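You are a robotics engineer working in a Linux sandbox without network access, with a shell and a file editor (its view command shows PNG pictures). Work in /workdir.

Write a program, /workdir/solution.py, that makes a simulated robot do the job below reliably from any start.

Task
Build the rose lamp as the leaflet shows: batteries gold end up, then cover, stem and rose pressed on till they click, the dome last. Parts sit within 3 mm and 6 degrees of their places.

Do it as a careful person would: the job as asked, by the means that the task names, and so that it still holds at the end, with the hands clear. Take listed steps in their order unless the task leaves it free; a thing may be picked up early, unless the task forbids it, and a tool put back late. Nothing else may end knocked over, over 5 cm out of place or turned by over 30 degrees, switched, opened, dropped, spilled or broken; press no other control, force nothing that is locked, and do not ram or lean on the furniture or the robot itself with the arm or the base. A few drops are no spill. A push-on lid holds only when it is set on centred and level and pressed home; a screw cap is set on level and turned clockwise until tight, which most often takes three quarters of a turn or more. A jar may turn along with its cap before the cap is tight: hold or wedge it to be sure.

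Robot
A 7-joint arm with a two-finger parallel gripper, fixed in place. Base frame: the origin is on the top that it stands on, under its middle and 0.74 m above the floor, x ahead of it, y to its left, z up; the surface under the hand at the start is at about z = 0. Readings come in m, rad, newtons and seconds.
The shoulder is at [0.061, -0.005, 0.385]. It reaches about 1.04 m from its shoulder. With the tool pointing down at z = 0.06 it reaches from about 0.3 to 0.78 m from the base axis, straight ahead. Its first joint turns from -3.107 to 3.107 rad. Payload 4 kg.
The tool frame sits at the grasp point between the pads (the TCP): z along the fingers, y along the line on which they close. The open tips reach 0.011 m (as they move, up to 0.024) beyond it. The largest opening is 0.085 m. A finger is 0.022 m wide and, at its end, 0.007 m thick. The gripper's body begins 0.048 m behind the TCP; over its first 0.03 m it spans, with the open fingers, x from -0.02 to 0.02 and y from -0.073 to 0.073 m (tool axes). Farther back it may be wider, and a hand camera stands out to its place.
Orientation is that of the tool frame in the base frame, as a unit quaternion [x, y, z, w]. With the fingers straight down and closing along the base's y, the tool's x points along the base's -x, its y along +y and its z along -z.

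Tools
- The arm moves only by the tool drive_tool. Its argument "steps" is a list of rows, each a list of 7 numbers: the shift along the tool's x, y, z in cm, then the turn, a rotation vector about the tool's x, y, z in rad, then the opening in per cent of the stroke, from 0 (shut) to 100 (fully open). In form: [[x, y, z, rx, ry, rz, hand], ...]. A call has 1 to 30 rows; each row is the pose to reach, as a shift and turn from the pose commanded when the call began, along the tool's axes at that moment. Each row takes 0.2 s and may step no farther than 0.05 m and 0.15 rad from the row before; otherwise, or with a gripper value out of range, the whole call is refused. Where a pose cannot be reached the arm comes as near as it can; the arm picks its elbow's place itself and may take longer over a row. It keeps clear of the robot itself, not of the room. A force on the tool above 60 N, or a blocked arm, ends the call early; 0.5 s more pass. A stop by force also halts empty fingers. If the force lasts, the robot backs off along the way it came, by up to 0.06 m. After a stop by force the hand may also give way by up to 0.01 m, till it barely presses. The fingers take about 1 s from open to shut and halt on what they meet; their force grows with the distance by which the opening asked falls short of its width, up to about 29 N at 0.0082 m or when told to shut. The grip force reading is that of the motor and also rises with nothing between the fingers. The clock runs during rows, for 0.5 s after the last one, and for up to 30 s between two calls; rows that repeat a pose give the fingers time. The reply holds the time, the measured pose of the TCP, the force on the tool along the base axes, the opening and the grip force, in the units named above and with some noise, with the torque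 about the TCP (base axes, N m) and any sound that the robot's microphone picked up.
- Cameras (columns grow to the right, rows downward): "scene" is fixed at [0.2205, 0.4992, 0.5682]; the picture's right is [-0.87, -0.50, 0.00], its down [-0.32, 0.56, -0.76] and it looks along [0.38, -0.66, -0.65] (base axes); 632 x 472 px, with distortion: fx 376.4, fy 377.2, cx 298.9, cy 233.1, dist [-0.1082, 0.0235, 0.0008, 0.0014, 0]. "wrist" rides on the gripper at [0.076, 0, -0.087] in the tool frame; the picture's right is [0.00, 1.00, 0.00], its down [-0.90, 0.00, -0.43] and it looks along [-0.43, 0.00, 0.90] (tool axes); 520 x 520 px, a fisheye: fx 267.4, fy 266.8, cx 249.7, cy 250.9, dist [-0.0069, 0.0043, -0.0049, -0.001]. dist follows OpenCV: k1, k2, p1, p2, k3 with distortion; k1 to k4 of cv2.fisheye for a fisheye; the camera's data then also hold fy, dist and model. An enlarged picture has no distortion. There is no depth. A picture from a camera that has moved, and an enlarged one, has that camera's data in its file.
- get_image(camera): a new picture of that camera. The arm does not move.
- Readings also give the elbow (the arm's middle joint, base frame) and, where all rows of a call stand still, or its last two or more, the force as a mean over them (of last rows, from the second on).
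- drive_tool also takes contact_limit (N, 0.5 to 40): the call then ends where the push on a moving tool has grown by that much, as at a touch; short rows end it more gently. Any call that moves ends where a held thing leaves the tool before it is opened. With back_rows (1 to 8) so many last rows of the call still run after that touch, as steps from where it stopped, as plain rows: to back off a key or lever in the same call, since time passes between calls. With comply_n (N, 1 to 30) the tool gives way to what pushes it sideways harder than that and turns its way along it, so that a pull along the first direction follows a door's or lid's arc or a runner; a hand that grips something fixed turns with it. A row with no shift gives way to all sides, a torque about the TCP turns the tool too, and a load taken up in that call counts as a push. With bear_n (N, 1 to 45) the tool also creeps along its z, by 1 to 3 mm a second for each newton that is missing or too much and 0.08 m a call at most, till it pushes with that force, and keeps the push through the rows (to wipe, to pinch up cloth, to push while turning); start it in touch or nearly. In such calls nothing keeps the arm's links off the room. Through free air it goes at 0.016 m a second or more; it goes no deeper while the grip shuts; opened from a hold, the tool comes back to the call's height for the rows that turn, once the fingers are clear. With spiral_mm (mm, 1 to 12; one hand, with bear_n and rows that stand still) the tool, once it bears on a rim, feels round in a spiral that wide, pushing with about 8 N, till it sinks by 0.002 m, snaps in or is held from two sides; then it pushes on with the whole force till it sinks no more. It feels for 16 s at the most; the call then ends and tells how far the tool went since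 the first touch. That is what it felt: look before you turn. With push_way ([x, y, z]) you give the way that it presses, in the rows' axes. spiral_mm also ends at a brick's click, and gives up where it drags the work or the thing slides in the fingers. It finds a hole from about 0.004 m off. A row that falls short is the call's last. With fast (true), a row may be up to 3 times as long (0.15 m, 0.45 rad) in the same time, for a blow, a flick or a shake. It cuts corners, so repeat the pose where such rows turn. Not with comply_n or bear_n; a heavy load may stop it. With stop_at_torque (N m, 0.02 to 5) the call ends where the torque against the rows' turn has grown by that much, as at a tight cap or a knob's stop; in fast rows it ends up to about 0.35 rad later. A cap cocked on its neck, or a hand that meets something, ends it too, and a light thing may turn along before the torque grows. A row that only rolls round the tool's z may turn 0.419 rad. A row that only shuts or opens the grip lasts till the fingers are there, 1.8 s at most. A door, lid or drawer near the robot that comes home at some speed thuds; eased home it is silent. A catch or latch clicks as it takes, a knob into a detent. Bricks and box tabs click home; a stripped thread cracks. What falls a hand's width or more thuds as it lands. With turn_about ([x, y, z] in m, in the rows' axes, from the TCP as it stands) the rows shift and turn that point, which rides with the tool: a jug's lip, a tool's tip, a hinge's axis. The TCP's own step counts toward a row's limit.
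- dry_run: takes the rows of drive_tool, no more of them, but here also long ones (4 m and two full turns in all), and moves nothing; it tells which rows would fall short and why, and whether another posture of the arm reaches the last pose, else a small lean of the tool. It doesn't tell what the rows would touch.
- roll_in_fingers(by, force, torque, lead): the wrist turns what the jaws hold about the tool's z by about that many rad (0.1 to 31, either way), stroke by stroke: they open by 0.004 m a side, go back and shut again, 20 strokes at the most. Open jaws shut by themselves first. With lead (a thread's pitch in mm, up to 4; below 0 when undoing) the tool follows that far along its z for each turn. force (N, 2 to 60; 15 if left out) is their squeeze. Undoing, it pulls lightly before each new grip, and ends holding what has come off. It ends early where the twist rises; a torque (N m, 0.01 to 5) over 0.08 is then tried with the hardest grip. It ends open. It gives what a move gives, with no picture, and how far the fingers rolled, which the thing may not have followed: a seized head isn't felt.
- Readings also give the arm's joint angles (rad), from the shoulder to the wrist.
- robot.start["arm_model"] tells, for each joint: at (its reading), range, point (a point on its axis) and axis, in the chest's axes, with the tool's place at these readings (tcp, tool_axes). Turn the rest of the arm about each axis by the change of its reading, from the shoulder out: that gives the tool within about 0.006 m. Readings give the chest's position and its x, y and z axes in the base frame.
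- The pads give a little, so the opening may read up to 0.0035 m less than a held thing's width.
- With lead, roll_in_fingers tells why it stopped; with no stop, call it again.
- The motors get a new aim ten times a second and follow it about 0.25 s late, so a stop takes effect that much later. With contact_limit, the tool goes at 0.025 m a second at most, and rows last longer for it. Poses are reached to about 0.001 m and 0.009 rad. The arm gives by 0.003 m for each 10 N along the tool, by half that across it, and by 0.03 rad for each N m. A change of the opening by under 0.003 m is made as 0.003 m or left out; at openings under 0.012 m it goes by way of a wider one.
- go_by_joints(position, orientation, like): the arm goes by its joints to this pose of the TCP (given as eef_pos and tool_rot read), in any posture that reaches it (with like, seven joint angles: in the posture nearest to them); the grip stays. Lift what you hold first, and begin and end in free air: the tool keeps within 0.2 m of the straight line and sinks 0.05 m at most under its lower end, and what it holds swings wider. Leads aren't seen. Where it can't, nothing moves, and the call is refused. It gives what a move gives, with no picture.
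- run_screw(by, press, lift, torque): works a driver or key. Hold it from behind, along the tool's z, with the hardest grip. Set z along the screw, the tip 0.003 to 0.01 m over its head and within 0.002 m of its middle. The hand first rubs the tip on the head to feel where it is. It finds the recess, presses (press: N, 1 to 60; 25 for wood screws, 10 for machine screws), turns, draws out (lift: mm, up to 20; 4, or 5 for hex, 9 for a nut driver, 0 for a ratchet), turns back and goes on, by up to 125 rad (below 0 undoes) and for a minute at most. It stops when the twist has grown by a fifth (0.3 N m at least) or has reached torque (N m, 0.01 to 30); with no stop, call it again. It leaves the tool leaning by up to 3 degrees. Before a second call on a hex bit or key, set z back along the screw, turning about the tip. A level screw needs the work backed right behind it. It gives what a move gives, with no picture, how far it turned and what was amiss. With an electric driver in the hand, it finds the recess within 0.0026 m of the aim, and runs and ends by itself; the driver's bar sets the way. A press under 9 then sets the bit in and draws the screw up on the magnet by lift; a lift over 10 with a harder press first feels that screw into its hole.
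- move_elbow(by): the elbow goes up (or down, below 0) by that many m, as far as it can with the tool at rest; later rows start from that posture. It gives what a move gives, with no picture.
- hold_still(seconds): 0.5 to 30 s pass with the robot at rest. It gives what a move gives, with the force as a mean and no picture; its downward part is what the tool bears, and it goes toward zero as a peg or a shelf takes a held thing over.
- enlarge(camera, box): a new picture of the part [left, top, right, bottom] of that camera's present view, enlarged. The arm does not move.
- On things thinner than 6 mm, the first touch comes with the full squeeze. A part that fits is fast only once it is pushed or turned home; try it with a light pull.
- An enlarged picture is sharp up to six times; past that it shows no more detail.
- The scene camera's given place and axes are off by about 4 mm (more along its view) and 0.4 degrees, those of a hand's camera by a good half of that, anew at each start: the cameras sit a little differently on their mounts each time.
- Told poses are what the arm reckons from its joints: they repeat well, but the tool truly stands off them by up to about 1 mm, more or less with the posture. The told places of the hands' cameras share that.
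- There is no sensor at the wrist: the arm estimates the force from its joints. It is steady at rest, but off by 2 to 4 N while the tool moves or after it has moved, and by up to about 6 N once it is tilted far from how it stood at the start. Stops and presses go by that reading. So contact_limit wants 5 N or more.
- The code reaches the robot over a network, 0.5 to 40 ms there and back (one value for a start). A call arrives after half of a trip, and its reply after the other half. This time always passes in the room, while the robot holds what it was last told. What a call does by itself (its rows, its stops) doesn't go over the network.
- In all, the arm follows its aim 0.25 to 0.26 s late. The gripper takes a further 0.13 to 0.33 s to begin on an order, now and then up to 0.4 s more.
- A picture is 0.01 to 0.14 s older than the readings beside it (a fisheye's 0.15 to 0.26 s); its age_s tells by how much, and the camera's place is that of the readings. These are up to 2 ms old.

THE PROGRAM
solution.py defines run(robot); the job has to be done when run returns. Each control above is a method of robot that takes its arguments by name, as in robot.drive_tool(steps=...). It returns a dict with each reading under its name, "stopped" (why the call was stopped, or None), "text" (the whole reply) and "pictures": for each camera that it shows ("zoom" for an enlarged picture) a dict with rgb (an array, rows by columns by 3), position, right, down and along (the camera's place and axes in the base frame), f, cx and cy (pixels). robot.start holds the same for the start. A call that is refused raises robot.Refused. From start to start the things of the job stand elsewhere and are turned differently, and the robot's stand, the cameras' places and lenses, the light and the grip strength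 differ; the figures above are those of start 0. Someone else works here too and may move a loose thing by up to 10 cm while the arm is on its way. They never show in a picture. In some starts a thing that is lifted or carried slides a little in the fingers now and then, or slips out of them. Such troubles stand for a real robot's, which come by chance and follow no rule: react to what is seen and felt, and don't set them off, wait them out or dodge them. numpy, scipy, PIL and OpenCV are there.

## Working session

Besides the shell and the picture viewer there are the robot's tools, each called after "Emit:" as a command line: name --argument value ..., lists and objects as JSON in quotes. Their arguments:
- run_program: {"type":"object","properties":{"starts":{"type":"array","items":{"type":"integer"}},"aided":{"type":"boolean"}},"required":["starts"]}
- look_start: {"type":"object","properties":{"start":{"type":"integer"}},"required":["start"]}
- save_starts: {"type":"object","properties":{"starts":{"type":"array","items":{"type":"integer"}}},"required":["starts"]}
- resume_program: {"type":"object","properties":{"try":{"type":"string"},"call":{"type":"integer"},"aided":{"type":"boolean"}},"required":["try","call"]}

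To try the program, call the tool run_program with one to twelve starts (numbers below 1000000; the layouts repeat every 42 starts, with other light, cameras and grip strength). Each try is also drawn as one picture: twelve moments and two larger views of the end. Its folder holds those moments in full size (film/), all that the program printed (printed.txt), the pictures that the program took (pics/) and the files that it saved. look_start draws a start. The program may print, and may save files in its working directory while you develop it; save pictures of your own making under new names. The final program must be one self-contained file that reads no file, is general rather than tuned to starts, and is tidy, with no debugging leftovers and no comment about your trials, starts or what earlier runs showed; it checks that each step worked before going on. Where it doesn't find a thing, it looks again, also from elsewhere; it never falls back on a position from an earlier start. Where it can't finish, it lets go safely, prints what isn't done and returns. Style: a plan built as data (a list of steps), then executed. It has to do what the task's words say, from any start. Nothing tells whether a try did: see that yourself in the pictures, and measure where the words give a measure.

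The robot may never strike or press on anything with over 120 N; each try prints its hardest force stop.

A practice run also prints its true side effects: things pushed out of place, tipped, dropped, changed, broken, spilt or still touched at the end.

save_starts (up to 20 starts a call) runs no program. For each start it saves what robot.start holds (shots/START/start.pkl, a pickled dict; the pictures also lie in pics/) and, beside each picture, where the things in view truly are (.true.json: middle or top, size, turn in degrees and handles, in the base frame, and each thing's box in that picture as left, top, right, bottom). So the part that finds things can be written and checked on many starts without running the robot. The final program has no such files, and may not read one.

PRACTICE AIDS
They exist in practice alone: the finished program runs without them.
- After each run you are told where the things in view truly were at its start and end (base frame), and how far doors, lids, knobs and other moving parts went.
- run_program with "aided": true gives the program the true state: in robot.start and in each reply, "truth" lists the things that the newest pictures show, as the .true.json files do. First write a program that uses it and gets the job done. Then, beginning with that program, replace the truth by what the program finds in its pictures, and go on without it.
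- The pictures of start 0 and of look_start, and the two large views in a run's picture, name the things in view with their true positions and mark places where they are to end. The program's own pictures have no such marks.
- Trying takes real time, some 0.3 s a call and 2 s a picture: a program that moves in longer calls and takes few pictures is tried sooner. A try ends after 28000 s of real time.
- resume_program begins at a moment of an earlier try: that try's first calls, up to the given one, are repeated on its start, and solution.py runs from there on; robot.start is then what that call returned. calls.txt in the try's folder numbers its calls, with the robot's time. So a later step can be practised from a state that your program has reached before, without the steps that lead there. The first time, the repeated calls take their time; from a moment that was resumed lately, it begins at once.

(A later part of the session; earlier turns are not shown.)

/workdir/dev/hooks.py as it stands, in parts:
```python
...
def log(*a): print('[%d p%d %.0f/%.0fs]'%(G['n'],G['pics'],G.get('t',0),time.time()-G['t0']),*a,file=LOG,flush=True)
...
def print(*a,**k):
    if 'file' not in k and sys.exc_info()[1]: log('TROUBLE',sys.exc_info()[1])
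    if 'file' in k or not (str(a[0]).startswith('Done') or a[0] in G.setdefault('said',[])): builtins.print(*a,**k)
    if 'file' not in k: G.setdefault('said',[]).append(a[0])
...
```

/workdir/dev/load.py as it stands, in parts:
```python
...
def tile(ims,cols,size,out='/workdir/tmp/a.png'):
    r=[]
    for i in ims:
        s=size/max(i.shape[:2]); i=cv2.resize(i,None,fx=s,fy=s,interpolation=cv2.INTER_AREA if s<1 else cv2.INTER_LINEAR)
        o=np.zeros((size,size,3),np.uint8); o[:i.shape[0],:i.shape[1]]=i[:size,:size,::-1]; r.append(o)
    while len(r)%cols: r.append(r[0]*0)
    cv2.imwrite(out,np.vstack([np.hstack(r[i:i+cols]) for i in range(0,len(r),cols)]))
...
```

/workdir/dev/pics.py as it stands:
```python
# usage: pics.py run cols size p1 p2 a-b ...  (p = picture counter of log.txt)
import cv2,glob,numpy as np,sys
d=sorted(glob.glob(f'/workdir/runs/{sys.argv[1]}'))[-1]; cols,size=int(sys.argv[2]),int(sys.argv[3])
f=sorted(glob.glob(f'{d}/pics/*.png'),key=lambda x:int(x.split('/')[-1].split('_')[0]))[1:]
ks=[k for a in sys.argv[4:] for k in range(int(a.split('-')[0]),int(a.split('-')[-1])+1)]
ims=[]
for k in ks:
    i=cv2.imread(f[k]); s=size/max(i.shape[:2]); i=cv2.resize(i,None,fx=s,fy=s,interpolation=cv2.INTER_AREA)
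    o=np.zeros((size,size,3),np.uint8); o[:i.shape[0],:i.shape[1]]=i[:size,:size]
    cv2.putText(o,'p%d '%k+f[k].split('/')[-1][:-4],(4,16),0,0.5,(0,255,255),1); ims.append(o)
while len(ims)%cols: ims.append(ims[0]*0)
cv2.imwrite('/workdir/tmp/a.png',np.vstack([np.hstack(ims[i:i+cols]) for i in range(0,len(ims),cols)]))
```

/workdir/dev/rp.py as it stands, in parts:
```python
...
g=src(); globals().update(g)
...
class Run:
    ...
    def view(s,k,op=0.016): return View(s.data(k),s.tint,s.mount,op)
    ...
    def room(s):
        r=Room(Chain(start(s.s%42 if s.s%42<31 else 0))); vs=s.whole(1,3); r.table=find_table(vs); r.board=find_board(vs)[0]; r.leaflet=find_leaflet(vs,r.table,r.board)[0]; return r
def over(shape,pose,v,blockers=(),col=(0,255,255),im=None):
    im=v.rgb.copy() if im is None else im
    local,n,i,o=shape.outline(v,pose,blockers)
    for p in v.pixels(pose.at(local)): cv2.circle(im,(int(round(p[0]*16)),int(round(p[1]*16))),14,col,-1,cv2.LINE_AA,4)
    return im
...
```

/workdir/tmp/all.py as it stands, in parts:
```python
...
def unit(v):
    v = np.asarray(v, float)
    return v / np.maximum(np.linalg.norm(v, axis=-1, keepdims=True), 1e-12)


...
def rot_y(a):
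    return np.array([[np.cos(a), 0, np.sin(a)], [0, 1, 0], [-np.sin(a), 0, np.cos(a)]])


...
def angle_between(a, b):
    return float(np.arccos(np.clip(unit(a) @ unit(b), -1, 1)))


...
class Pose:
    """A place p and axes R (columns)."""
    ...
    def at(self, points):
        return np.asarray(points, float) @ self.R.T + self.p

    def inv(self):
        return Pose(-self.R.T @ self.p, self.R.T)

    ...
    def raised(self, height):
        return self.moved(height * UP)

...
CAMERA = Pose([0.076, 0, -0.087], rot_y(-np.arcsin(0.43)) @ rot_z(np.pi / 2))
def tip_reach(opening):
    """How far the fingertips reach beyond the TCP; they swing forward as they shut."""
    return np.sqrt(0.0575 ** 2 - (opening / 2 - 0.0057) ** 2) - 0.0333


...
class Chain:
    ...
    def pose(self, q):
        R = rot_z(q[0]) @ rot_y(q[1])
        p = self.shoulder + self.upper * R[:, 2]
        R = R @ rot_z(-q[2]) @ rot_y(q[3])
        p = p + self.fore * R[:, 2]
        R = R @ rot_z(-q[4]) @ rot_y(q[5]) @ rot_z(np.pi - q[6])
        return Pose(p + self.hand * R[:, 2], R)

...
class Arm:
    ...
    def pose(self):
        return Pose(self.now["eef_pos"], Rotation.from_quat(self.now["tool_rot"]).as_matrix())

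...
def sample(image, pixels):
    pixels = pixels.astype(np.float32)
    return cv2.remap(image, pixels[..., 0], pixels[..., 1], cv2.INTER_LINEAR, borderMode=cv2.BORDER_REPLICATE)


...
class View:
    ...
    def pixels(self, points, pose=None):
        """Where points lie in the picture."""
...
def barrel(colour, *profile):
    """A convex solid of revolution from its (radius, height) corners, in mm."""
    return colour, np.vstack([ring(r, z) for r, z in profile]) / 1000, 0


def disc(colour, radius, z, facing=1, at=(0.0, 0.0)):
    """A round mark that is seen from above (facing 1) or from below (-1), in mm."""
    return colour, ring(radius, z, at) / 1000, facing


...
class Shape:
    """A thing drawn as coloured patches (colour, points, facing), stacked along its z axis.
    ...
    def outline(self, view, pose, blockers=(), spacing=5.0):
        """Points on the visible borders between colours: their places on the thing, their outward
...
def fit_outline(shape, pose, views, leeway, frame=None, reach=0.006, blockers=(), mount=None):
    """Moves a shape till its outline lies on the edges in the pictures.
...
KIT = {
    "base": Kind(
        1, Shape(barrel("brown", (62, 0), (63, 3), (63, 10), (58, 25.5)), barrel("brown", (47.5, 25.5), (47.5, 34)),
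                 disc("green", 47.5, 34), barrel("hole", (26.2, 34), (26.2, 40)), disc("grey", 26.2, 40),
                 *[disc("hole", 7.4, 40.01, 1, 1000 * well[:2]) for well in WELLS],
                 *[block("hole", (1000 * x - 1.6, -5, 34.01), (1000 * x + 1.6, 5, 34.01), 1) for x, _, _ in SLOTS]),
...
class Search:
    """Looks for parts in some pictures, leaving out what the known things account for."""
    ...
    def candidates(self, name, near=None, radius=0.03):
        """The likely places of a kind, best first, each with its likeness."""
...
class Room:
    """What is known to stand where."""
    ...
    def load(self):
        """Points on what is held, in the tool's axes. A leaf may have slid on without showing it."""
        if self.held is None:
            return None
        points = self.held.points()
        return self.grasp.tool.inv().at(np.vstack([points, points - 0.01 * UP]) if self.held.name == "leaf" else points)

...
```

```bash
cd /workdir; for s in 40 41 3 8; do echo == $s; sed -n '/DROPPED/,$p' runs/042_start$s/log.txt | cut -c1-190; done
```

```text
== 40
[86 p16 153/99s] DROPPED [279.5 313.7  57.7] [55.1 44.2 70.7]
[86 p16 153/99s] TROUBLE dropped
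[93 p18 163/105s]   board 2 share 0.77 moved [-0.9 -0.5 -0. ] rot [ 0.  -0.  -0.3]
[105 p22 177/117s]   found 6 ['dome[281 292  72]'] missing []
[113 p24 190/125s]   measure dome True floor 0.0 share 0.60 err[ 0.8  0.2 -0.5] tilt 0/0 yaw 0/-109.0 
[113 p24 190/126s]   pick dome w20 c0.1 lean 10 roll 0 ease 0.59 op 36 to [362.2 128.2  27. ]
[124 p25 209/134s]   picked: last look share 0.58 moved [-0.1 -0.   0. ] rot [0. 0. 0.] op 19.7 g 32.8
[124 p25 209/134s]   insert c0.1 lean 10 roll -0 ease 0.50 op 36
[127 p26 212/137s]    hold share 0.58 best 0.60 moved [-0.7 -0.4 -0.4] rot [ 0.1 -0.4 -0. ] err[ 0.8 -0.2  1. ] tilt 0/0 yaw -37/-146.0
[129 p27 213/139s]    base share 0.34 moved [-0.2  0.9  0. ] rot [0. 0. 1.] err[1.  1.2 0. ] tilt 0/0 yaw 141/-39.0
[132 p28 217/143s]    hold share 0.58 best 0.58 moved [ 0.   0.5 -0.3] rot [-0.  0.  0.] err[ 0.8 -0.2  0.6] tilt 0/0 yaw -37/-146.0
[134 p29 218/145s]    base share 0.33 moved [-0.2 -0.1  0. ] rot [ 0.   0.  -0.1] err[0.8 1.1 0. ] tilt 0/0 yaw 141/-39.0
[142 p30 234/155s]    hold share 0.53 best 0.53 moved [-0.3  0.1  1.7] rot [-0.   0.1 -0. ] err[ 0.1 -0.1 -1.4] tilt 0/0 yaw -37/-146.0
[144 p31 236/157s]    base share 0.44 moved [ 0.  -0.7  0. ] rot [ 0.  -0.  -0.7] err[0.8 0.5 0. ] tilt 0/0 yaw 141/-39.0
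[150 p31 246/162s]       drive_tool {'bear_n': 5} p [364.9 129.4 178.3] F [1.9, -0.3, 4.9] op 19.7  
[150 p31 246/162s]   inserted False left [ 0.3 -0.3 -0.8] F [1.9, -0.3, 4.9]
[162 p34 261/175s]   seated 1.0 0.1 1.1 shares 0.36 0.51 err[-0.7 -0.1 -0.4] tilt 1/0 yaw -0/-146.0
[163 p34 264/176s] end stray 0.074 shelf 0.089
== 41
[84 p18 151/100s] DROPPED [362.5  84.7  50.8] [18.6 73.2 65.5]
[84 p18 151/100s] TROUBLE dropped
[94 p21 163/108s]   board 3 share 0.67 moved [-0.5 -0.7 -0. ] rot [-0.  -0.  -0.2]
[126 p29 206/137s]   measure dome False floor 0.0 share 0.05 err[ 26.5  65.1 -88.6] tilt 21/90 yaw 143/-24.0 
[126 p29 206/137s]   found 7 [] missing ['dome']
[135 p32 220/146s]   measure dome False floor 0.0 share 0.02 err[161.9 247.5  19.5] tilt 0/90 yaw 0/-24.0 
[135 p32 220/146s]   found 1 [] missing ['dome']
[165 p41 267/177s]   measure dome True floor 0.0 share 0.59 err[ 1.5  2.2 -0. ] tilt 90/90 yaw 66/-24.0 
[165 p41 267/177s]   found 14 ['dome[368 200  52]'] missing []
[171 p43 276/184s]   measure dome True floor 0.0 share 0.50 err[ 0.8  1.4 -0. ] tilt 90/90 yaw 66/-24.0 
[171 p43 276/184s]   pick dome w20 c0.5 lean 40 roll 0 ease 0.59 op 36 to [ 430. -280.    0.]
[182 p44 294/191s]   picked: last look share 0.63 moved [ 0.8  0.5 -0. ] rot [ 0.  -0.   0.1] op 19.8 g 31.1
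[188 p44 309/200s]   put down c0.9 lean 50 roll -0 ease 0.32 op 36 [ 430. -280.    0.] [0. 0. 1.]
[191 p45 312/203s]    hold share 0.43 best 0.75 moved [-21.3  -0.4 -17.9] rot [  0.  -11.2   0. ] err[  8.2  41.4 -11.2] tilt 11/29 yaw -105/-174.0
[191 p45 312/203s]    DRIFT dome [21.8 -2.9 19.1] -29
[215 p49 350/222s]   board 4 share 0.75 moved [-0.2 -0.2 -0. ] rot [-0. -0. -0.]
[229 p53 370/238s]   measure dome True floor 0.0 share 0.37 err[-1.6  0.5 -0. ] tilt 90/90 yaw 76/168.0 
[235 p55 379/245s]   measure dome True floor 0.0 share 0.37 err[-1.2  1.  -0. ] tilt 90/90 yaw 76/168.0 
[235 p55 379/245s]   pick dome w20 c0.8 lean 50 roll 0 ease 0.61 op 36 to [ 430. -280.    0.]
[248 p56 403/254s]   picked: last look share 0.35 moved [ 0.2 -0.2 -0. ] rot [ 0.  -0.   0.1] op 19.5 g 30.8
[251 p56 415/260s]   put down c0.6 lean 40 roll 0 ease 0.49 op 36 [ 430. -280.    0.] [0. 0. 1.]
[256 p57 420/265s]    hold share 0.15 best 0.58 moved [-27.7  -0.8 -10.6] rot [  0.1 -11.2   0.1] err[ 7.8 21.5 -8.1] tilt 11/9 yaw -105/-44.0
[256 p57 420/265s]    DRIFT dome [4.6 1.6 8.1] -9
[261 p57 430/271s]       drive_tool {'contact_limit': 5} p [ 433.3 -267.9  166. ] F [-1.0, 0.7, 2.6] op 19.2  touch 
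[277 p61 455/284s]   board 4 share 0.72 moved [ 0.  0. -0.] rot [-0. -0. -0.]
[290 p65 474/299s]   measure dome True floor 0.0 share 0.53 err[-0.1  0.6 -0.5] tilt 0/0 yaw -0/-45.0 
[297 p67 486/307s]   measure dome True floor 0.0 share 0.52 err[-0.   0.4 -0.5] tilt 0/0 yaw -0/-45.0 
[297 p67 486/308s]   pick dome w20 c0.6 lean 20 roll 0 ease 0.34 op 36 to [468.3  76.5  27. ]
[311 p68 511/318s]   picked: last look share 0.54 moved [-0.  -0.1  0. ] rot [ 0. -0.  0.] op 19.8 g 31.2
[311 p68 511/318s]   insert c0.1 lean 20 roll -0 ease 0.92 op 36
[314 p69 517/323s]    hold share 0.07 best 0.22 moved [-0.1  0.2 -0.2] rot [-0.1 -0.   0. ] err[ 4.9 -2.5  0.6] tilt 0/8 yaw -110/-156.0
[314 p69 517/323s]    DRIFT dome [-5.2 -0.2  2.3] -8
[316 p70 519/325s]    base share 0.47 moved [-0.4  0.2  0. ] rot [ 0. -0. -0.] err[-0.   0.6 -0. ] tilt 0/0 yaw 175/175.0
[319 p71 523/329s]    hold share 0.09 best 0.22 moved [-0.8  0.1  0.3] rot [-0.  -0.3  0. ] err[ 4.8 -2.3  1.4] tilt 0/8 yaw -110/-156.0
[319 p71 523/329s]    DRIFT dome [-5.1  0.3  2.7] -8
[321 p72 524/331s]    base share 0.65 moved [0.3 0.  0. ] rot [ 0.   0.  -0.1] err[0.2 0.7 0. ] tilt 0/0 yaw 174/175.0
[326 p73 538/338s]    hold share 0.19 best 0.35 moved [ 3.1 -0.9 -0.8] rot [ 0.3  1.3 -0.1] err[ 7.  -2.3  0.5] tilt 1/7 yaw -110/-156.0
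[326 p73 538/338s]    DRIFT dome [-5.6  0.7  2.6] -7
[328 p74 540/340s]    base share 0.76 moved [-0.6  0.3  0. ] rot [0.  0.  0.1] err[-0.3  0.9  0. ] tilt 0/0 yaw 175/175.0
[333 p74 545/343s]       drive_tool {'contact_limit': 9} p [472.2  74.1 188. ] F [-2.5, 1.5, 1.3] op 19.5  touch 
[334 p74 551/347s]       drive_tool {'bear_n': 5, 'spiral_mm': 4} p [472.1  73.3 176.6] F [-2.8, 0.9, 2.5] op 19.5  it sank and bears again, or is held from two sides 
[335 p74 553/349s]       drive_tool {'bear_n': 5} p [472.2  73.3 176.6] F [-3.0, 0.9, 4.3] op 19.5  
[335 p74 553/349s]   inserted False left [-0.4 -1.2 -1.8] F [-3.0, 0.9, 4.3]
[347 p77 569/362s]   seated 2.3 -0.6 1.4 shares 0.57 0.61 err[-0.2 -0.9 -1.1] tilt 1/0 yaw -0/-156.0
[348 p77 573/363s] end stray 0.071 shelf 0.088
== 3
[92 p19 148/98s] DROPPED [401.6  -6.5  61.9] [66.   2.4 75. ]
[92 p19 148/98s] TROUBLE dropped
[102 p22 161/106s]   board 3 share 0.85 moved [-1.3 -0.5 -0. ] rot [-0.   0.   0.1]
[114 p26 174/115s]   found 7 ['dome[407  -5  72]'] missing []
[124 p28 191/124s]   measure dome True floor 0.0 share 0.48 err[-0.4  1.3 -0.5] tilt 0/0 yaw 0/57.0 
[124 p28 191/124s]   pick dome w20 c0.1 lean 10 roll 0 ease 0.53 op 36 to [371.5 195.4  27. ]
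[135 p29 209/131s]   picked: last look share 0.51 moved [-0. -0.  0.] rot [-0.  0. -0.] op 20.0 g 36.5
[135 p29 209/131s]   insert c0.1 lean 10 roll 0 ease 0.63 op 36
[138 p30 212/135s]    hold share 0.57 best 0.57 moved [0.  0.1 0.2] rot [-0.2 -0.4  0. ] err[-0.4  0.7 -0. ] tilt 1/0 yaw 38/94.0
[140 p31 214/136s]    base share 0.32 moved [-0.2 -0.2  0. ] rot [ 0.   0.  -0.7] err[-0.6  1.2 -0. ] tilt 0/0 yaw 40/-140.0
[143 p32 217/140s]    hold share 0.59 best 0.59 moved [ 0.1 -0.4 -0.7] rot [ 0.1  0.1 -0. ] err[0.3 1.2 0.4] tilt 0/0 yaw 38/94.0
[145 p33 218/142s]    base share 0.40 moved [-0.   0.3  0. ] rot [ 0.   0.  -0.1] err[-0.7  1.5 -0. ] tilt 0/0 yaw 40/-140.0
[150 p34 231/150s]    hold share 0.40 best 0.46 moved [-0.8 -0.6  1.7] rot [ 0.5  0.2 -0.1] err[-1.3 -1.  -0.6] tilt 0/1 yaw 38/99.0
[152 p35 233/152s]    base share 0.46 moved [ 0.1 -0.2  0. ] rot [0. 0. 1.] err[-0.5  1.3  0. ] tilt 0/0 yaw 41/-140.0
[158 p35 242/158s]       drive_tool {'bear_n': 5} p [373.2 196.4 180.5] F [-1.9, -0.6, 3.6] op 19.7  
[158 p35 242/158s]   inserted False left [-0.5 -0.8  0.5] F [-1.9, -0.6, 3.6]
[168 p38 255/168s]   seated 0.3 -0.9 0.3 shares 0.43 0.45 err[-0.3  0.8 -1.4] tilt 0/0 yaw -0/99.0
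[169 p38 258/169s] end stray 0.073 shelf 0.132
== 8
[82 p14 147/91s] DROPPED [343.1 -57.2  76.2] [-39.2  83.5  38.6]
[82 p14 147/91s] TROUBLE dropped
[92 p17 160/98s]   board 3 share 0.75 moved [ 1.8 -0.2 -0. ] rot [-0.  -0.   0.2]
[118 p23 193/118s]   measure dome True floor 0.0 share 0.35 err[-1.8 -1.5 -0. ] tilt 90/90 yaw 116/-153.0 
[118 p23 193/118s]   found 7 ['dome[318  44  52]'] missing []
[126 p25 205/126s]   measure dome True floor 0.0 share 0.50 err[-0.8  0.2 -0.3] tilt 87/90 yaw 116/-153.0 
[126 p25 205/126s]   pick dome w20 c0.8 lean 47 roll 0 ease 0.38 op 36 to [430. 560.   0.]
[137 p26 222/133s]   picked: last look share 0.46 moved [0.1 0.1 0. ] rot [-0.  -0.   0.1] op 19.5 g 31.0
[141 p26 234/140s]   put down c0.5 lean 40 roll 0 ease 0.78 op 36 [430. 560.   0.] [0. 0. 1.]
[144 p27 236/143s]    hold share 0.25 best 0.59 moved [-21.2   0.3 -13.9] rot [ -0.  -11.1  -0. ] err[ 16.2 -31.   -6.1] tilt 11/20 yaw 120/168.0
[144 p27 236/143s]    DRIFT dome [19.   0.7 13.8] -20
[146 p27 244/148s]       drive_tool {'contact_limit': 5} p [436.7 547.8 157.2] F [2.2, -1.2, 2.6] op 19.5  touch 
[157 p30 257/156s]   board 3 share 0.73 moved [-0.1 -0.1 -0. ] rot [-0. -0. -0.]
[173 p34 282/171s]   measure dome True floor 0.0 share 0.60 err[ 0.9 -2.1 -0.5] tilt 0/0 yaw -0/168.0 
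[181 p36 294/177s]   measure dome True floor 0.0 share 0.56 err[ 0.6 -2.  -0.5] tilt 0/0 yaw -0/168.0 
[181 p36 294/178s]   pick dome w20 c0.1 lean 10 roll 0 ease 0.61 op 36 to [334.4 172.5  27. ]
[192 p37 312/184s]   picked: last look share 0.54 moved [ 0.1  0.2 -0. ] rot [-0. -0.  0.] op 20.1 g 31.1
[192 p37 312/184s]   insert c0.1 lean 10 roll 0 ease 0.42 op 36
[195 p38 317/189s]    hold share 0.63 best 0.68 moved [-1.7 -0.2  3. ] rot [ 0.2 -0.3  0. ] err[-0.6 -0.6 -2.8] tilt 0/1 yaw -159/9.0
[197 p39 319/190s]    base share 0.47 moved [-0.5 -0.4  0. ] rot [ 0.  0. -0.] err[-1.1 -0.9  0. ] tilt 0/0 yaw 4/4.0
[200 p40 322/193s]    hold share 0.60 best 0.65 moved [ 0.9  0.6 -0.3] rot [-0.3  0.5 -0.1] err[-0.6 -0.5 -2. ] tilt 1/0 yaw -159/9.0
[202 p41 324/195s]    base share 0.49 moved [0.3 0.1 0. ] rot [ 0.  0. -0.] err[-0.8 -0.9  0. ] tilt 0/0 yaw 4/4.0
[209 p42 338/204s]    hold share 0.39 best 0.39 moved [ 0.1 -1.3 -1.5] rot [ 0.5 -0.5  0.1] err[-0.1 -0.7 -0.5] tilt 1/1 yaw -159/9.0
[211 p43 340/206s]    base share 0.60 moved [ 0.1 -0.3  0. ] rot [0. 0. 0.] err[-0.7 -1.1  0. ] tilt 0/0 yaw 4/4.0
[217 p43 350/211s]       drive_tool {'bear_n': 5} p [335.2 174.4 179.1] F [0.8, -0.9, 4.0] op 20.1  
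[217 p43 350/211s]   inserted False left [ 0.4 -0.4 -0.9] F [0.8, -0.9, 4.0]
[229 p46 367/223s]   seated 1.1 -1.5 1.3 shares 0.61 0.57 err[-2.2 -0.5 -2. ] tilt 1/0 yaw -0/9.0
[230 p46 371/224s] end stray 0.073 shelf 0.099
```

```bash
cd /workdir; grep -H "DRIFT dome" runs/03[0-9]*/log.txt | awk '{n=$NF; if (n>2||n<-2) print}' | cut -c1-150 | head -20; cd dev; python3 pics.py 042_start41 4 400 22-29 45 57 68-71 73-74
```

```text
runs/032_start133/log.txt:[826 p182 1351/939s]    DRIFT dome [ 2.2 -1.9  5.8] -4
runs/032_start133/log.txt:[831 p184 1355/944s]    DRIFT dome [ 2.3 -2.2  5.7] -3
runs/032_start133/log.txt:[846 p186 1380/957s]    DRIFT dome [ 0.2 -0.7 -2.4] -3
runs/033_start107/log.txt:[681 p157 1074/1136s]    DRIFT dome [ 3.7 -1.   1.1] -3
runs/034_start135/log.txt:[729 p167 1149/965s]    DRIFT dome [ 0.7 -0.3  0.6] -3
runs/037_start176/log.txt:[869 p197 1442/2001s]    DRIFT dome [-0.1 -3.1  2.5] -3
runs/037_start178/log.txt:[720 p157 1205/1776s]    DRIFT dome [8.7 1.7 1.2] -7
runs/037_start178/log.txt:[725 p159 1210/1783s]    DRIFT dome [8.1 0.8 1.6] -7
runs/037_start178/log.txt:[735 p161 1229/1800s]    DRIFT dome [7.7 1.6 1.6] -6
runs/037_start178/log.txt:[859 p190 1444/1968s]    DRIFT dome [-1.2  5.   5.3] -4
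runs/037_start178/log.txt:[879 p194 1476/1991s]    DRIFT dome [-2.5  3.8 -2.9] -3
runs/037_start178/log.txt:[884 p196 1482/1995s]    DRIFT dome [-3.   3.3 -2.3] -3
runs/037_start180/log.txt:[750 p165 1284/1956s]    DRIFT dome [ 6.3  5.  -5.7] -6
runs/037_start180/log.txt:[755 p167 1289/1963s]    DRIFT dome [ 6.7  4.8 -4.9] -5
runs/037_start180/log.txt:[765 p169 1307/1979s]    DRIFT dome [ 6.5  4.1 -5.3] -5
runs/037_start181/log.txt:[818 p189 1392/2009s]    DRIFT dome [-5.3  4.   1.6] -3
runs/037_start181/log.txt:[823 p191 1397/2016s]    DRIFT dome [-5.3  3.3  1.6] -3
runs/038_start188/log.txt:[752 p166 1221/1304s]    DRIFT dome [-0.7 -0.7  0.9] -3
```

View /workdir/tmp/a.png

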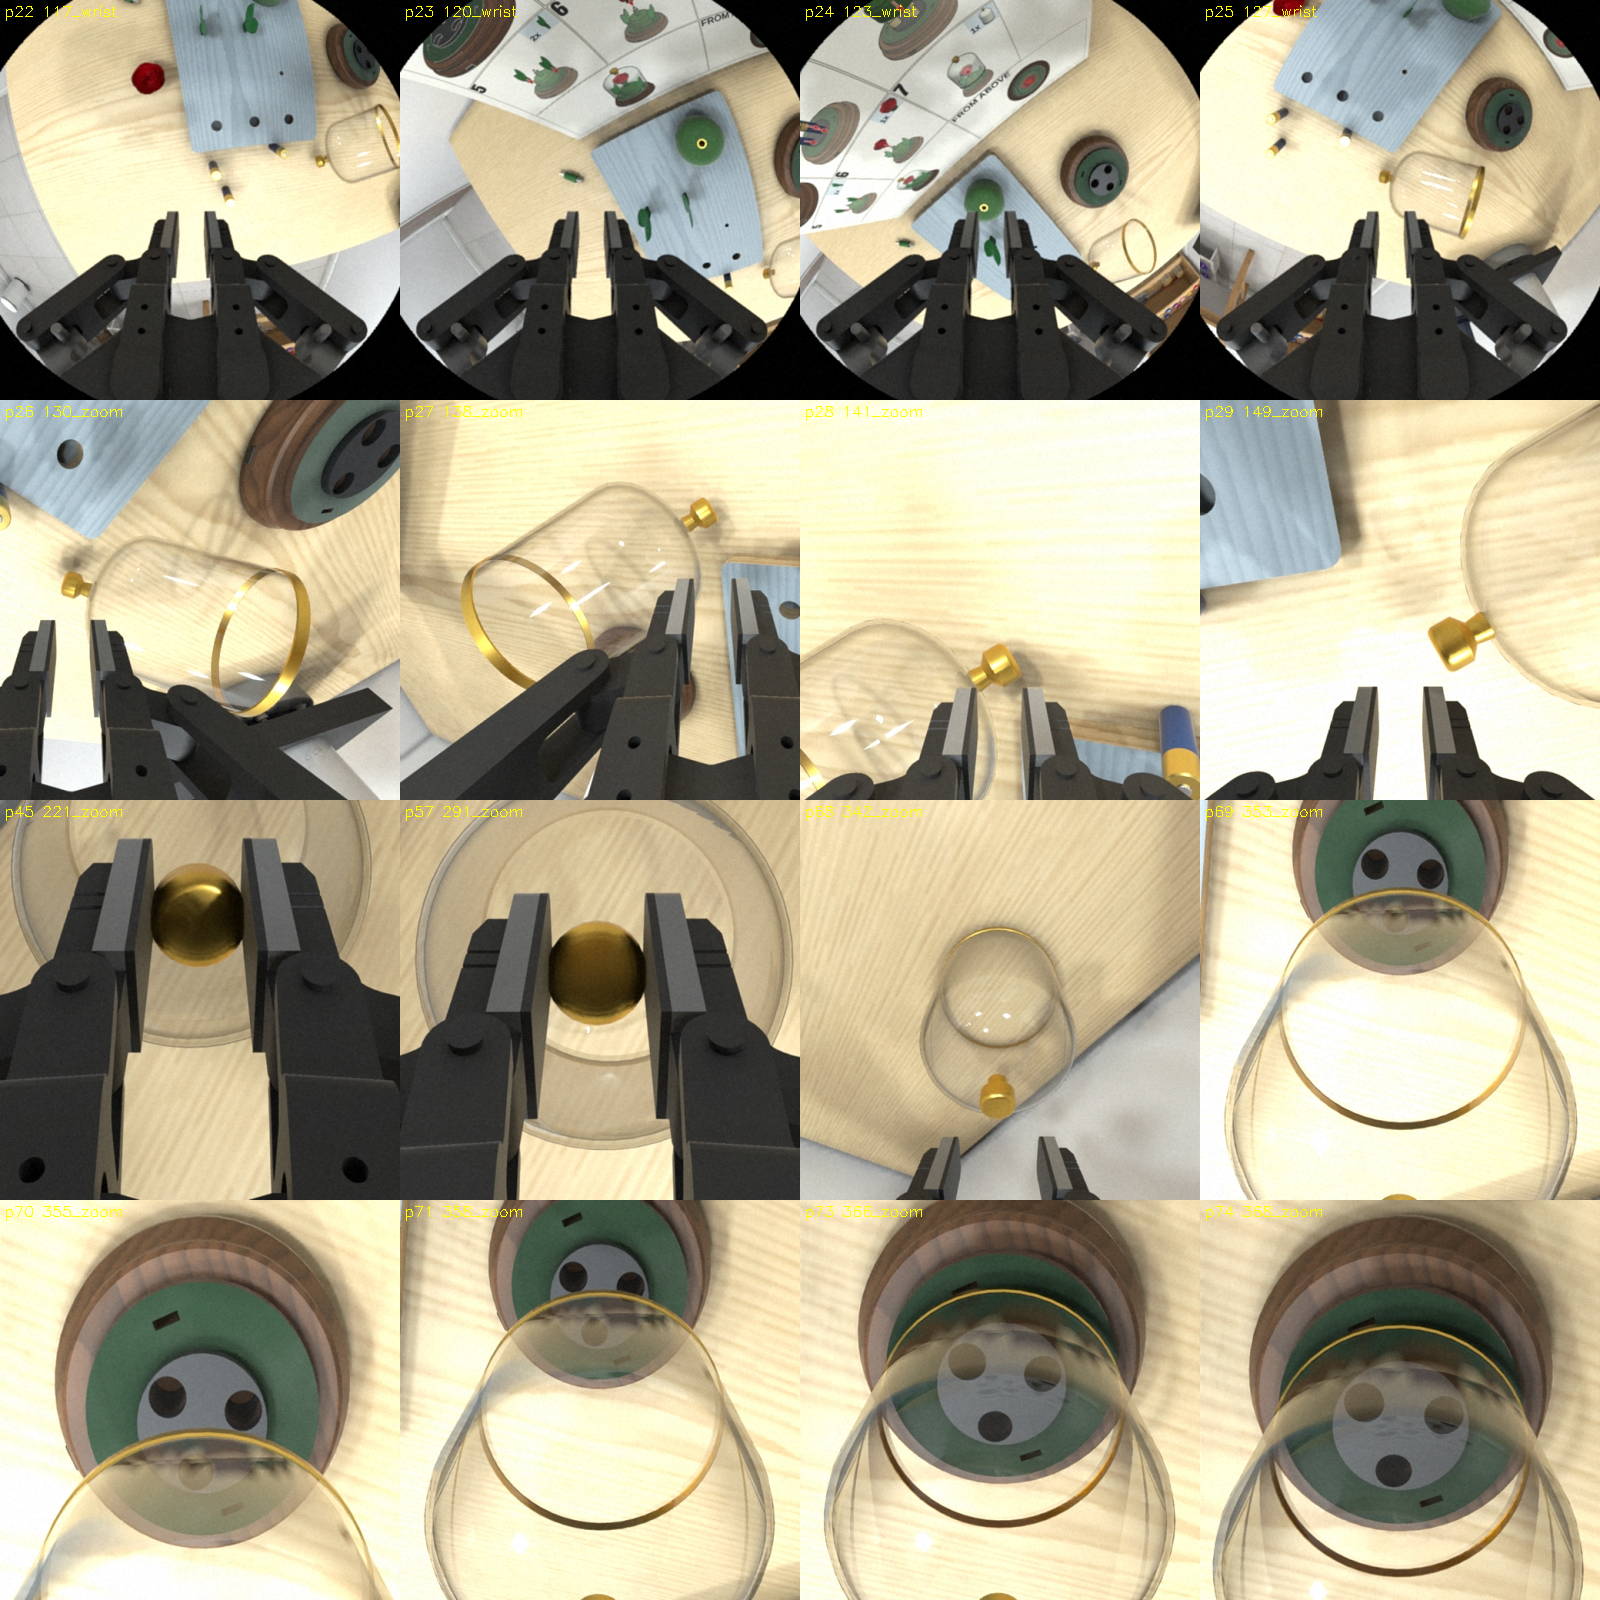

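```bash
cd /workdir/dev; cat > lie3.py <<'EOF'
from rp import *
r=Run('042_start41'); room=r.room(); Room.covered=True
F=pickle.load(open(r.d+'/fits.pkl','rb'))
for f in F:
    if f[0] in (27,29) and f[1]==['dome']: print(f[0],Pose(f[2],f[3]).at([0,0,.134]),f[3][:,2],'->',Pose(f[4],f[5]).at([0,0,.134]),f[5][:,2],'%.2f'%f[6])
r.mount[:]=F[-1][8]
vs=[r.view(k) for k in (26,27)]; se=Search(room,vs,[])
for s,th in se.candidates('dome')[:4]: print('   %.2f'%s,th.middle,th.pose.axis,th.floor)
f=[f for f in F if f[0]==43][-1]; p=Pose(f[4],f[5]); print(p.at([0,0,.134]),p.axis)
vs=[r.view(k) for k in (26,27,42,43)]
p,sh=fit_outline(KIT['dome'].shape,p,vs,[.004,.004,.004,.15,.15,.15],Pose(p.p),0.005); print(sh,p.p,p.axis)
# rectified side profile
ims=[]
for v in vs:
    sight=unit(p.at([0,0,.08])-v.pose.p); side=unit(np.cross(p.axis,sight)); print(np.degrees(angle_between(sight,p.axis)),np.linalg.norm(p.at([0,0,.08])-v.pose.p))
    x,z=np.meshgrid(np.arange(-0.07,0.07,0.0002),np.arange(0.15,-0.02,-0.0002))
    im=sample(v.rgb,v.pixels(p.p+x[...,None]*side+z[...,None]*p.axis)); ims.append(im)
prof=[(51,4),(51,85),(49.5,97),(44,108),(35,115),(22,119.5),(6,121)]
S=Shape(barrel('x',*prof))
tile([over(S,p,v,im=over(KIT['dome'].shape,p,v,col=(255,0,0))) for v in vs],2,800)
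EOF
python3 lie3.py
```

```text
27 [0.4097 0.2945 0.052 ] [-0.0901  0.9959  0.    ] -> [0.4084 0.2936 0.052 ] [-0.0928  0.9957 -0.    ] 0.06
27 [0.4303 0.2842 0.052 ] [-0.1161  0.9932  0.    ] -> [0.4287 0.2831 0.052 ] [-0.1255  0.9921  0.    ] 0.10
27 [0.4287 0.2831 0.052 ] [-0.1255  0.9921  0.    ] -> [0.4287 0.283  0.0521] [-0.12    0.9928 -0.0029] 0.09
27 [0.4067 0.2815 0.021 ] [0.3297 0.1438 0.9331] -> [0.4071 0.2809 0.0219] [0.3309 0.1262 0.9352] 0.11
29 [0.4061 0.2809 0.0219] [0.2353 0.2647 0.9352] -> [0.4065 0.2804 0.0219] [0.2281 0.2709 0.9352] 0.05
29 [0.4065 0.2804 0.0219] [0.2281 0.2709 0.9352] -> [0.4065 0.2802 0.0219] [0.2249 0.2736 0.9352] 0.05
   0.35 [0.2881 0.0519 0.052 ] [0.7451 0.667  0.    ] 0.0
   0.24 [0.4097 0.2945 0.052 ] [-0.0901  0.9959  0.    ] 0.0
   0.15 [0.3584 0.1664 0.052 ] [0.8192 0.5736 0.    ] 0.0
[0.3925 0.2563 0.052 ] [0.411  0.9116 0.    ]
0.3160690571049137 [0.3377 0.1341 0.0507] [0.4114 0.9113 0.0173]
133.47968499351865 0.23677415574274263
140.67699372021298 0.23293569174638132
111.6489141646685 0.18630037442897798
143.153825883911 0.214643851677452
```

View /workdir/tmp/a.png

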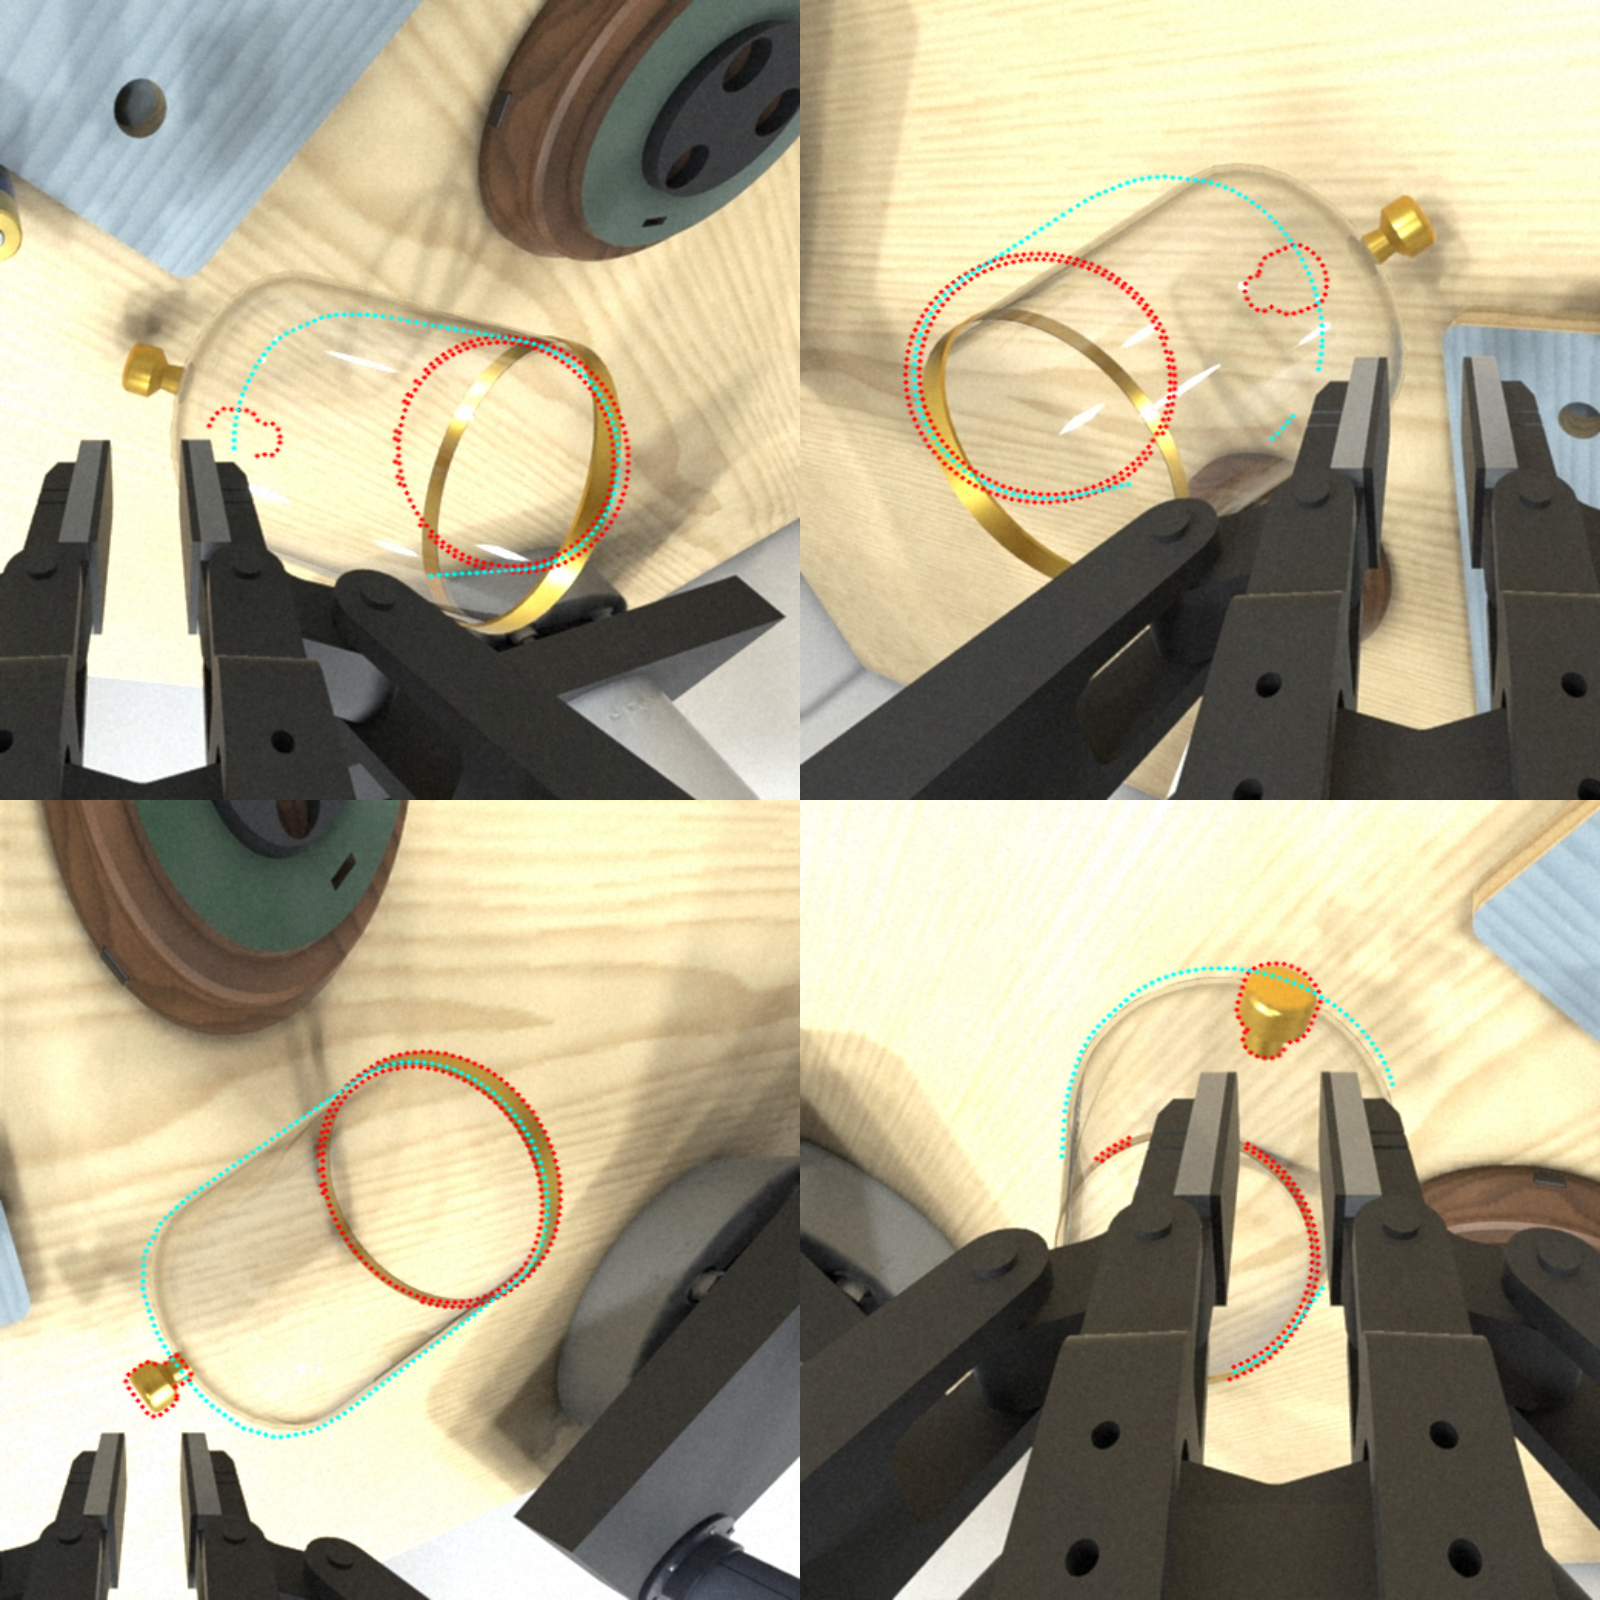

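```bash
cd /workdir/dev; cat > prof.py <<'EOF'
from rp import *
# close views of the upright dome with the fitted pose, and holds
data=[]
for d in sorted(glob.glob('/workdir/runs/039*'))[:8]+sorted(glob.glob('/workdir/runs/042*')):
    r=Run(d.split('/')[-1]); F=pickle.load(open(d+'/fits.pkl','rb')); L=open(d+'/log.txt').read()
    for m in re.finditer(r'\[\d+ p(\d+) [^\]]*\]\s+measure dome True floor 0.0 share (\S+)',L):
        k=int(m[1]); f=[f for f in F if f[0]==k and f[1]==['dome']][-1]
        if f[6]<0.45: continue
        r.mount=f[8].copy()
        for j in range(k-f[7]+1,k+1): data.append((r.view(j),Pose(f[4],f[5])))
print(len(data))
def shape(R,h,H,e): 
    t=np.linspace(0,np.pi/2,9)[:-1]; return Shape(barrel('x',(R,6),*[(R*np.cos(a)**e,h+(H-h)*np.sin(a)**e) for a in t]))
S=shape(50,85,120,1.0)
rows=[]; prof={}
for v,p in data:
    local,n,i,o=S.outline(v,p)
    keep=local[:,2]>0.012; local,n=local[keep],n[keep]
    if not len(local): continue
    at=v.pixels(p.at(local)); pm=v.f[0]/np.linalg.norm(p.at(local)-v.pose.p,axis=1)/1000
    s=np.arange(-6,6.1,0.5); g=sample(v.rgb,at[:,None]+n[:,None]*s[None,:,None]*pm[:,None,None]).mean(axis=2); g=g/g[:,-3:].mean(axis=1,keepdims=True)
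    for z,x in zip(local[:,2],g): prof.setdefault(int(z*1000) if z>0.084 else 20*int(z*50),[]).append(x)
np.set_printoptions(precision=2,linewidth=220)
print('     ',s)
for z in sorted(prof):
    if len(prof[z])>150: print('%3d %5d'%(z,len(prof[z])),np.median(prof[z],axis=0))
EOF
python3 prof.py
```

```text
74
      [-6.  -5.5 -5.  -4.5 -4.  -3.5 -3.  -2.5 -2.  -1.5 -1.  -0.5  0.   0.5  1.   1.5  2.   2.5  3.   3.5  4.   4.5  5.   5.5  6. ]
  0   152 [0.83 0.82 0.82 0.81 0.8  0.8  0.82 0.84 0.86 0.87 0.9  0.9  0.89 0.85 0.79 0.78 0.82 0.85 0.89 0.91 0.93 0.96 0.98 1.   1.02]
 20   381 [0.81 0.78 0.77 0.76 0.75 0.75 0.75 0.76 0.78 0.82 0.85 0.85 0.84 0.82 0.81 0.81 0.84 0.86 0.89 0.91 0.94 0.96 0.98 1.   1.02]
 40   370 [0.79 0.77 0.73 0.69 0.66 0.65 0.63 0.61 0.64 0.7  0.76 0.79 0.8  0.81 0.83 0.86 0.88 0.9  0.93 0.95 0.96 0.98 0.99 1.   1.01]
 60   381 [0.78 0.76 0.74 0.72 0.67 0.6  0.53 0.51 0.52 0.6  0.68 0.72 0.77 0.8  0.87 0.94 0.96 0.96 0.97 0.98 0.99 0.99 1.   1.   1.  ]
 85  1022 [0.74 0.73 0.69 0.65 0.6  0.58 0.56 0.53 0.52 0.56 0.68 0.71 0.72 0.75 0.84 0.97 0.99 0.99 0.99 0.99 1.   1.   1.   1.   1.  ]
 91  1873 [0.78 0.77 0.77 0.76 0.75 0.74 0.72 0.7  0.66 0.62 0.62 0.71 0.76 0.77 0.76 0.81 0.98 1.   1.   1.   1.   1.   1.   1.   1.  ]
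 98  1873 [0.91 0.91 0.9  0.9  0.9  0.88 0.86 0.82 0.78 0.72 0.66 0.68 0.8  0.82 0.8  0.77 0.86 1.   1.01 1.   1.   1.   1.   1.   1.  ]
104   297 [0.89 0.89 0.9  0.89 0.88 0.86 0.84 0.82 0.77 0.71 0.67 0.7  0.82 0.83 0.8  0.78 0.91 1.01 1.01 1.01 1.   1.   1.   1.   1.  ]
```

```bash
cd /workdir/dev; cat > hold.py <<'EOF'
from rp import *
from multiprocessing import Pool
t=np.linspace(0,np.pi/2,9)[:-1]
PROF=[(51.2,6)]+[(51.2*np.cos(a)**0.93,85+36.3*np.sin(a)**0.93) for a in t]
def shapes():
    P=[barrel("", (55, -3), (55, 7)),barrel("brass", (52, 0), (52, 4)), disc("glass", 49.5, 4), disc("glass", 49.5, -0.01, -1),barrel("gold", (5.9, 121), (4.5, 130)), barrel("gold", (8, 130), (10, 132), (10, 141), (8, 143))]
    a=Shape(*P); b=Shape(barrel('clear',*PROF),*P[1:]); b.height[0]=100
    return a,b
A,B=shapes()
def one(d):
    name=d.split('/')[-1]
    if not os.path.exists(d+'/fits.pkl'): return []
    L=open(d+'/log.txt').read(); F=pickle.load(open(d+'/fits.pkl','rb')); r=Run(name); out=[]
    if not F: return []
    for m in re.finditer(r'\[\d+ p(\d+) [^\]]*\]\s+hold share .* err\[([^\]]*)\] tilt \d+/(\d+)',L):
        k=int(m[1]); fs=[f for f in F if f[0]==k]
        if not fs or fs[0][1]!=['dome'] or len(fs)<16: continue
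        fs=fs[:16]; best=max(fs,key=lambda f:f[6]+0.25*(f is fs[0])); C=[0,0,0.0715]
        true=Pose(best[4],best[5]).at(C)-np.array(m[2].split(),float)/1000
        r.mount=fs[0][8].copy(); v=r.view(k,0.0198); tool=v.told@CAMERA.inv()
        first=Pose(fs[0][2],fs[0][3]); held=Pose(fs[1][2],fs[1][3]); pads=tool@Pose([0,0,tip_reach(0.02)-0.008])
        res=[]
        for S,turns in ((A,(0,.2,-.2,.45,-.45)),(A,np.arange(-4,5)*0.05),(B,np.arange(-4,5)*0.05)):
            starts=[first]+[pads@Pose([0,0,0],rot_y(u))@pads.inv()@held.raised(-s) for s,u in product((0,0.006,0.012),turns)]
            fits=[fit_outline(S,st,[v],[0.001,0.0003,0.001,0.005,0.02,0.005],pads,0.004,[]) for st in starts]
            p,sh=max(fits,key=lambda f:f[1]+0.25*(f is fits[0]))
            res.append((1000*np.linalg.norm((p.at(C)-true)[:2]),1000*(p.at(C)-true)[2],sh,fits[0][1]))
        out.append((name,k,int(m[3]),1000*np.linalg.norm((first.at(C)-true)[:2]),np.degrees(angle_between(first.p-v.pose.p,-first.axis)),res))
    return out
if __name__=='__main__':
    ds=[d for a in sys.argv[1:] for d in sorted(glob.glob(f'/workdir/runs/{a}*'))]
    R=[x for o in Pool(2).imap(one,ds) for x in o]; pickle.dump(R,open('/workdir/tmp/hold.pkl','wb'))
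    E=np.array([x[5] for x in R]); print(len(R))
    for j in range(3): print(j,'xy',np.percentile(E[:,j,0],[50,80,90,95,100]),'z',np.percentile(abs(E[:,j,1]),[50,80,90,95,100]),'share',np.percentile(E[:,j,2],[5,25,50]))
    for x in R:
        if max(y[0] for y in x[5])>3.5: print(x[0],x[1],'tilt',x[2],'first %.1f'%x[3],'ang %.0f'%x[4],' | '.join('%.1f %.1f sh %.2f/%.2f'%y for y in x[5]))
EOF
time python3 hold.py 042 039 038 037
```

```text
195
0 xy [ 0.8246  1.4935  3.1927  6.0614 41.8699] z [ 0.5996  4.482   6.1983  7.0823 11.3989] share [0.1279 0.3322 0.5022]
1 xy [ 0.8122  1.3146  2.4238  4.0694 35.7214] z [ 0.5996  4.482   6.1983  7.0823 12.1432] share [0.1428 0.3368 0.522 ]
2 xy [ 0.8161  1.2903  2.2393  3.6947 30.9031] z [0.4571 0.9825 2.7789 5.0558 6.9329] share [0.1767 0.4876 0.6095]
042_start41 45 tilt 29 first 28.7 ang 7 41.9 -11.4 sh 0.80/0.44 | 35.7 -12.1 sh 0.82/0.44 | 30.9 -5.0 sh 0.23/0.23
042_start41 57 tilt 9 first 8.7 ang 2 22.7 -8.1 sh 0.55/0.14 | 22.7 -8.1 sh 0.55/0.14 | 0.4 0.0 sh 0.53/0.19
042_start41 69 tilt 8 first 5.5 ang 26 5.5 0.6 sh 0.08/0.08 | 1.4 1.9 sh 0.48/0.08 | 1.5 0.6 sh 0.49/0.09
042_start41 71 tilt 8 first 5.8 ang 26 5.3 1.4 sh 0.09/0.09 | 1.0 2.2 sh 0.50/0.09 | 1.1 0.7 sh 0.52/0.11
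042_start41 73 tilt 7 first 6.2 ang 26 7.4 0.5 sh 0.19/0.19 | 0.7 2.6 sh 0.53/0.19 | 3.4 -2.8 sh 0.51/0.18
042_start8 27 tilt 20 first 23.5 ang 1 35.0 -6.1 sh 0.60/0.26 | 35.0 -6.1 sh 0.60/0.26 | 22.5 -2.5 sh 0.17/0.17
037_start176 201 tilt 3 first 3.5 ang 17 3.5 1.8 sh 0.14/0.14 | 3.5 1.8 sh 0.14/0.14 | 3.5 1.4 sh 0.19/0.19
037_start178 157 tilt 7 first 8.9 ang 18 9.0 1.0 sh 0.07/0.07 | 0.4 0.3 sh 0.45/0.07 | 1.7 -0.2 sh 0.43/0.11
037_start178 159 tilt 7 first 8.4 ang 18 9.1 1.2 sh 0.07/0.07 | 0.6 0.5 sh 0.43/0.07 | 1.8 0.0 sh 0.44/0.11
037_start178 161 tilt 7 first 7.9 ang 18 7.8 1.4 sh 0.09/0.09 | 7.8 1.4 sh 0.09/0.09 | 7.8 1.4 sh 0.11/0.11
037_start178 190 tilt 4 first 5.2 ang 18 4.4 5.1 sh 0.13/0.13 | 4.4 5.1 sh 0.13/0.13 | 4.6 4.9 sh 0.14/0.14
037_start178 192 tilt 3 first 4.3 ang 18 3.7 5.2 sh 0.14/0.14 | 3.7 5.2 sh 0.14/0.14 | 3.6 6.0 sh 0.20/0.20
037_start178 194 tilt 3 first 4.6 ang 17 3.9 -2.7 sh 0.13/0.13 | 3.9 -2.7 sh 0.13/0.13 | 3.5 -2.9 sh 0.14/0.14
037_start178 196 tilt 3 first 4.5 ang 17 3.7 -1.8 sh 0.13/0.13 | 3.7 -1.8 sh 0.13/0.13 | 3.2 -1.7 sh 0.18/0.18
037_start178 198 tilt 3 first 4.6 ang 17 3.9 -2.5 sh 0.07/0.07 | 3.9 -2.5 sh 0.07/0.07 | 3.9 -2.9 sh 0.09/0.09
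037_start180 165 tilt 6 first 8.1 ang 17 8.3 -4.9 sh 0.10/0.10 | 8.3 -4.9 sh 0.10/0.10 | 8.3 -5.1 sh 0.12/0.12
037_start180 167 tilt 6 first 8.2 ang 17 8.4 -4.0 sh 0.08/0.08 | 8.4 -4.0 sh 0.08/0.08 | 8.4 -4.2 sh 0.11/0.11
037_start180 169 tilt 6 first 7.7 ang 17 7.8 -4.7 sh 0.09/0.09 | 7.8 -4.7 sh 0.09/0.09 | 7.7 -4.4 sh 0.14/0.14
037_start181 189 tilt 4 first 6.6 ang 22 5.4 1.7 sh 0.15/0.15 | 5.4 1.7 sh 0.15/0.15 | 5.3 1.6 sh 0.15/0.15
037_start181 191 tilt 4 first 6.4 ang 22 5.0 1.5 sh 0.14/0.14 | 5.0 1.5 sh 0.14/0.14 | 5.0 1.4 sh 0.14/0.14
real	9m12.776s
user	16m55.207s
sys	0m1.882s
```

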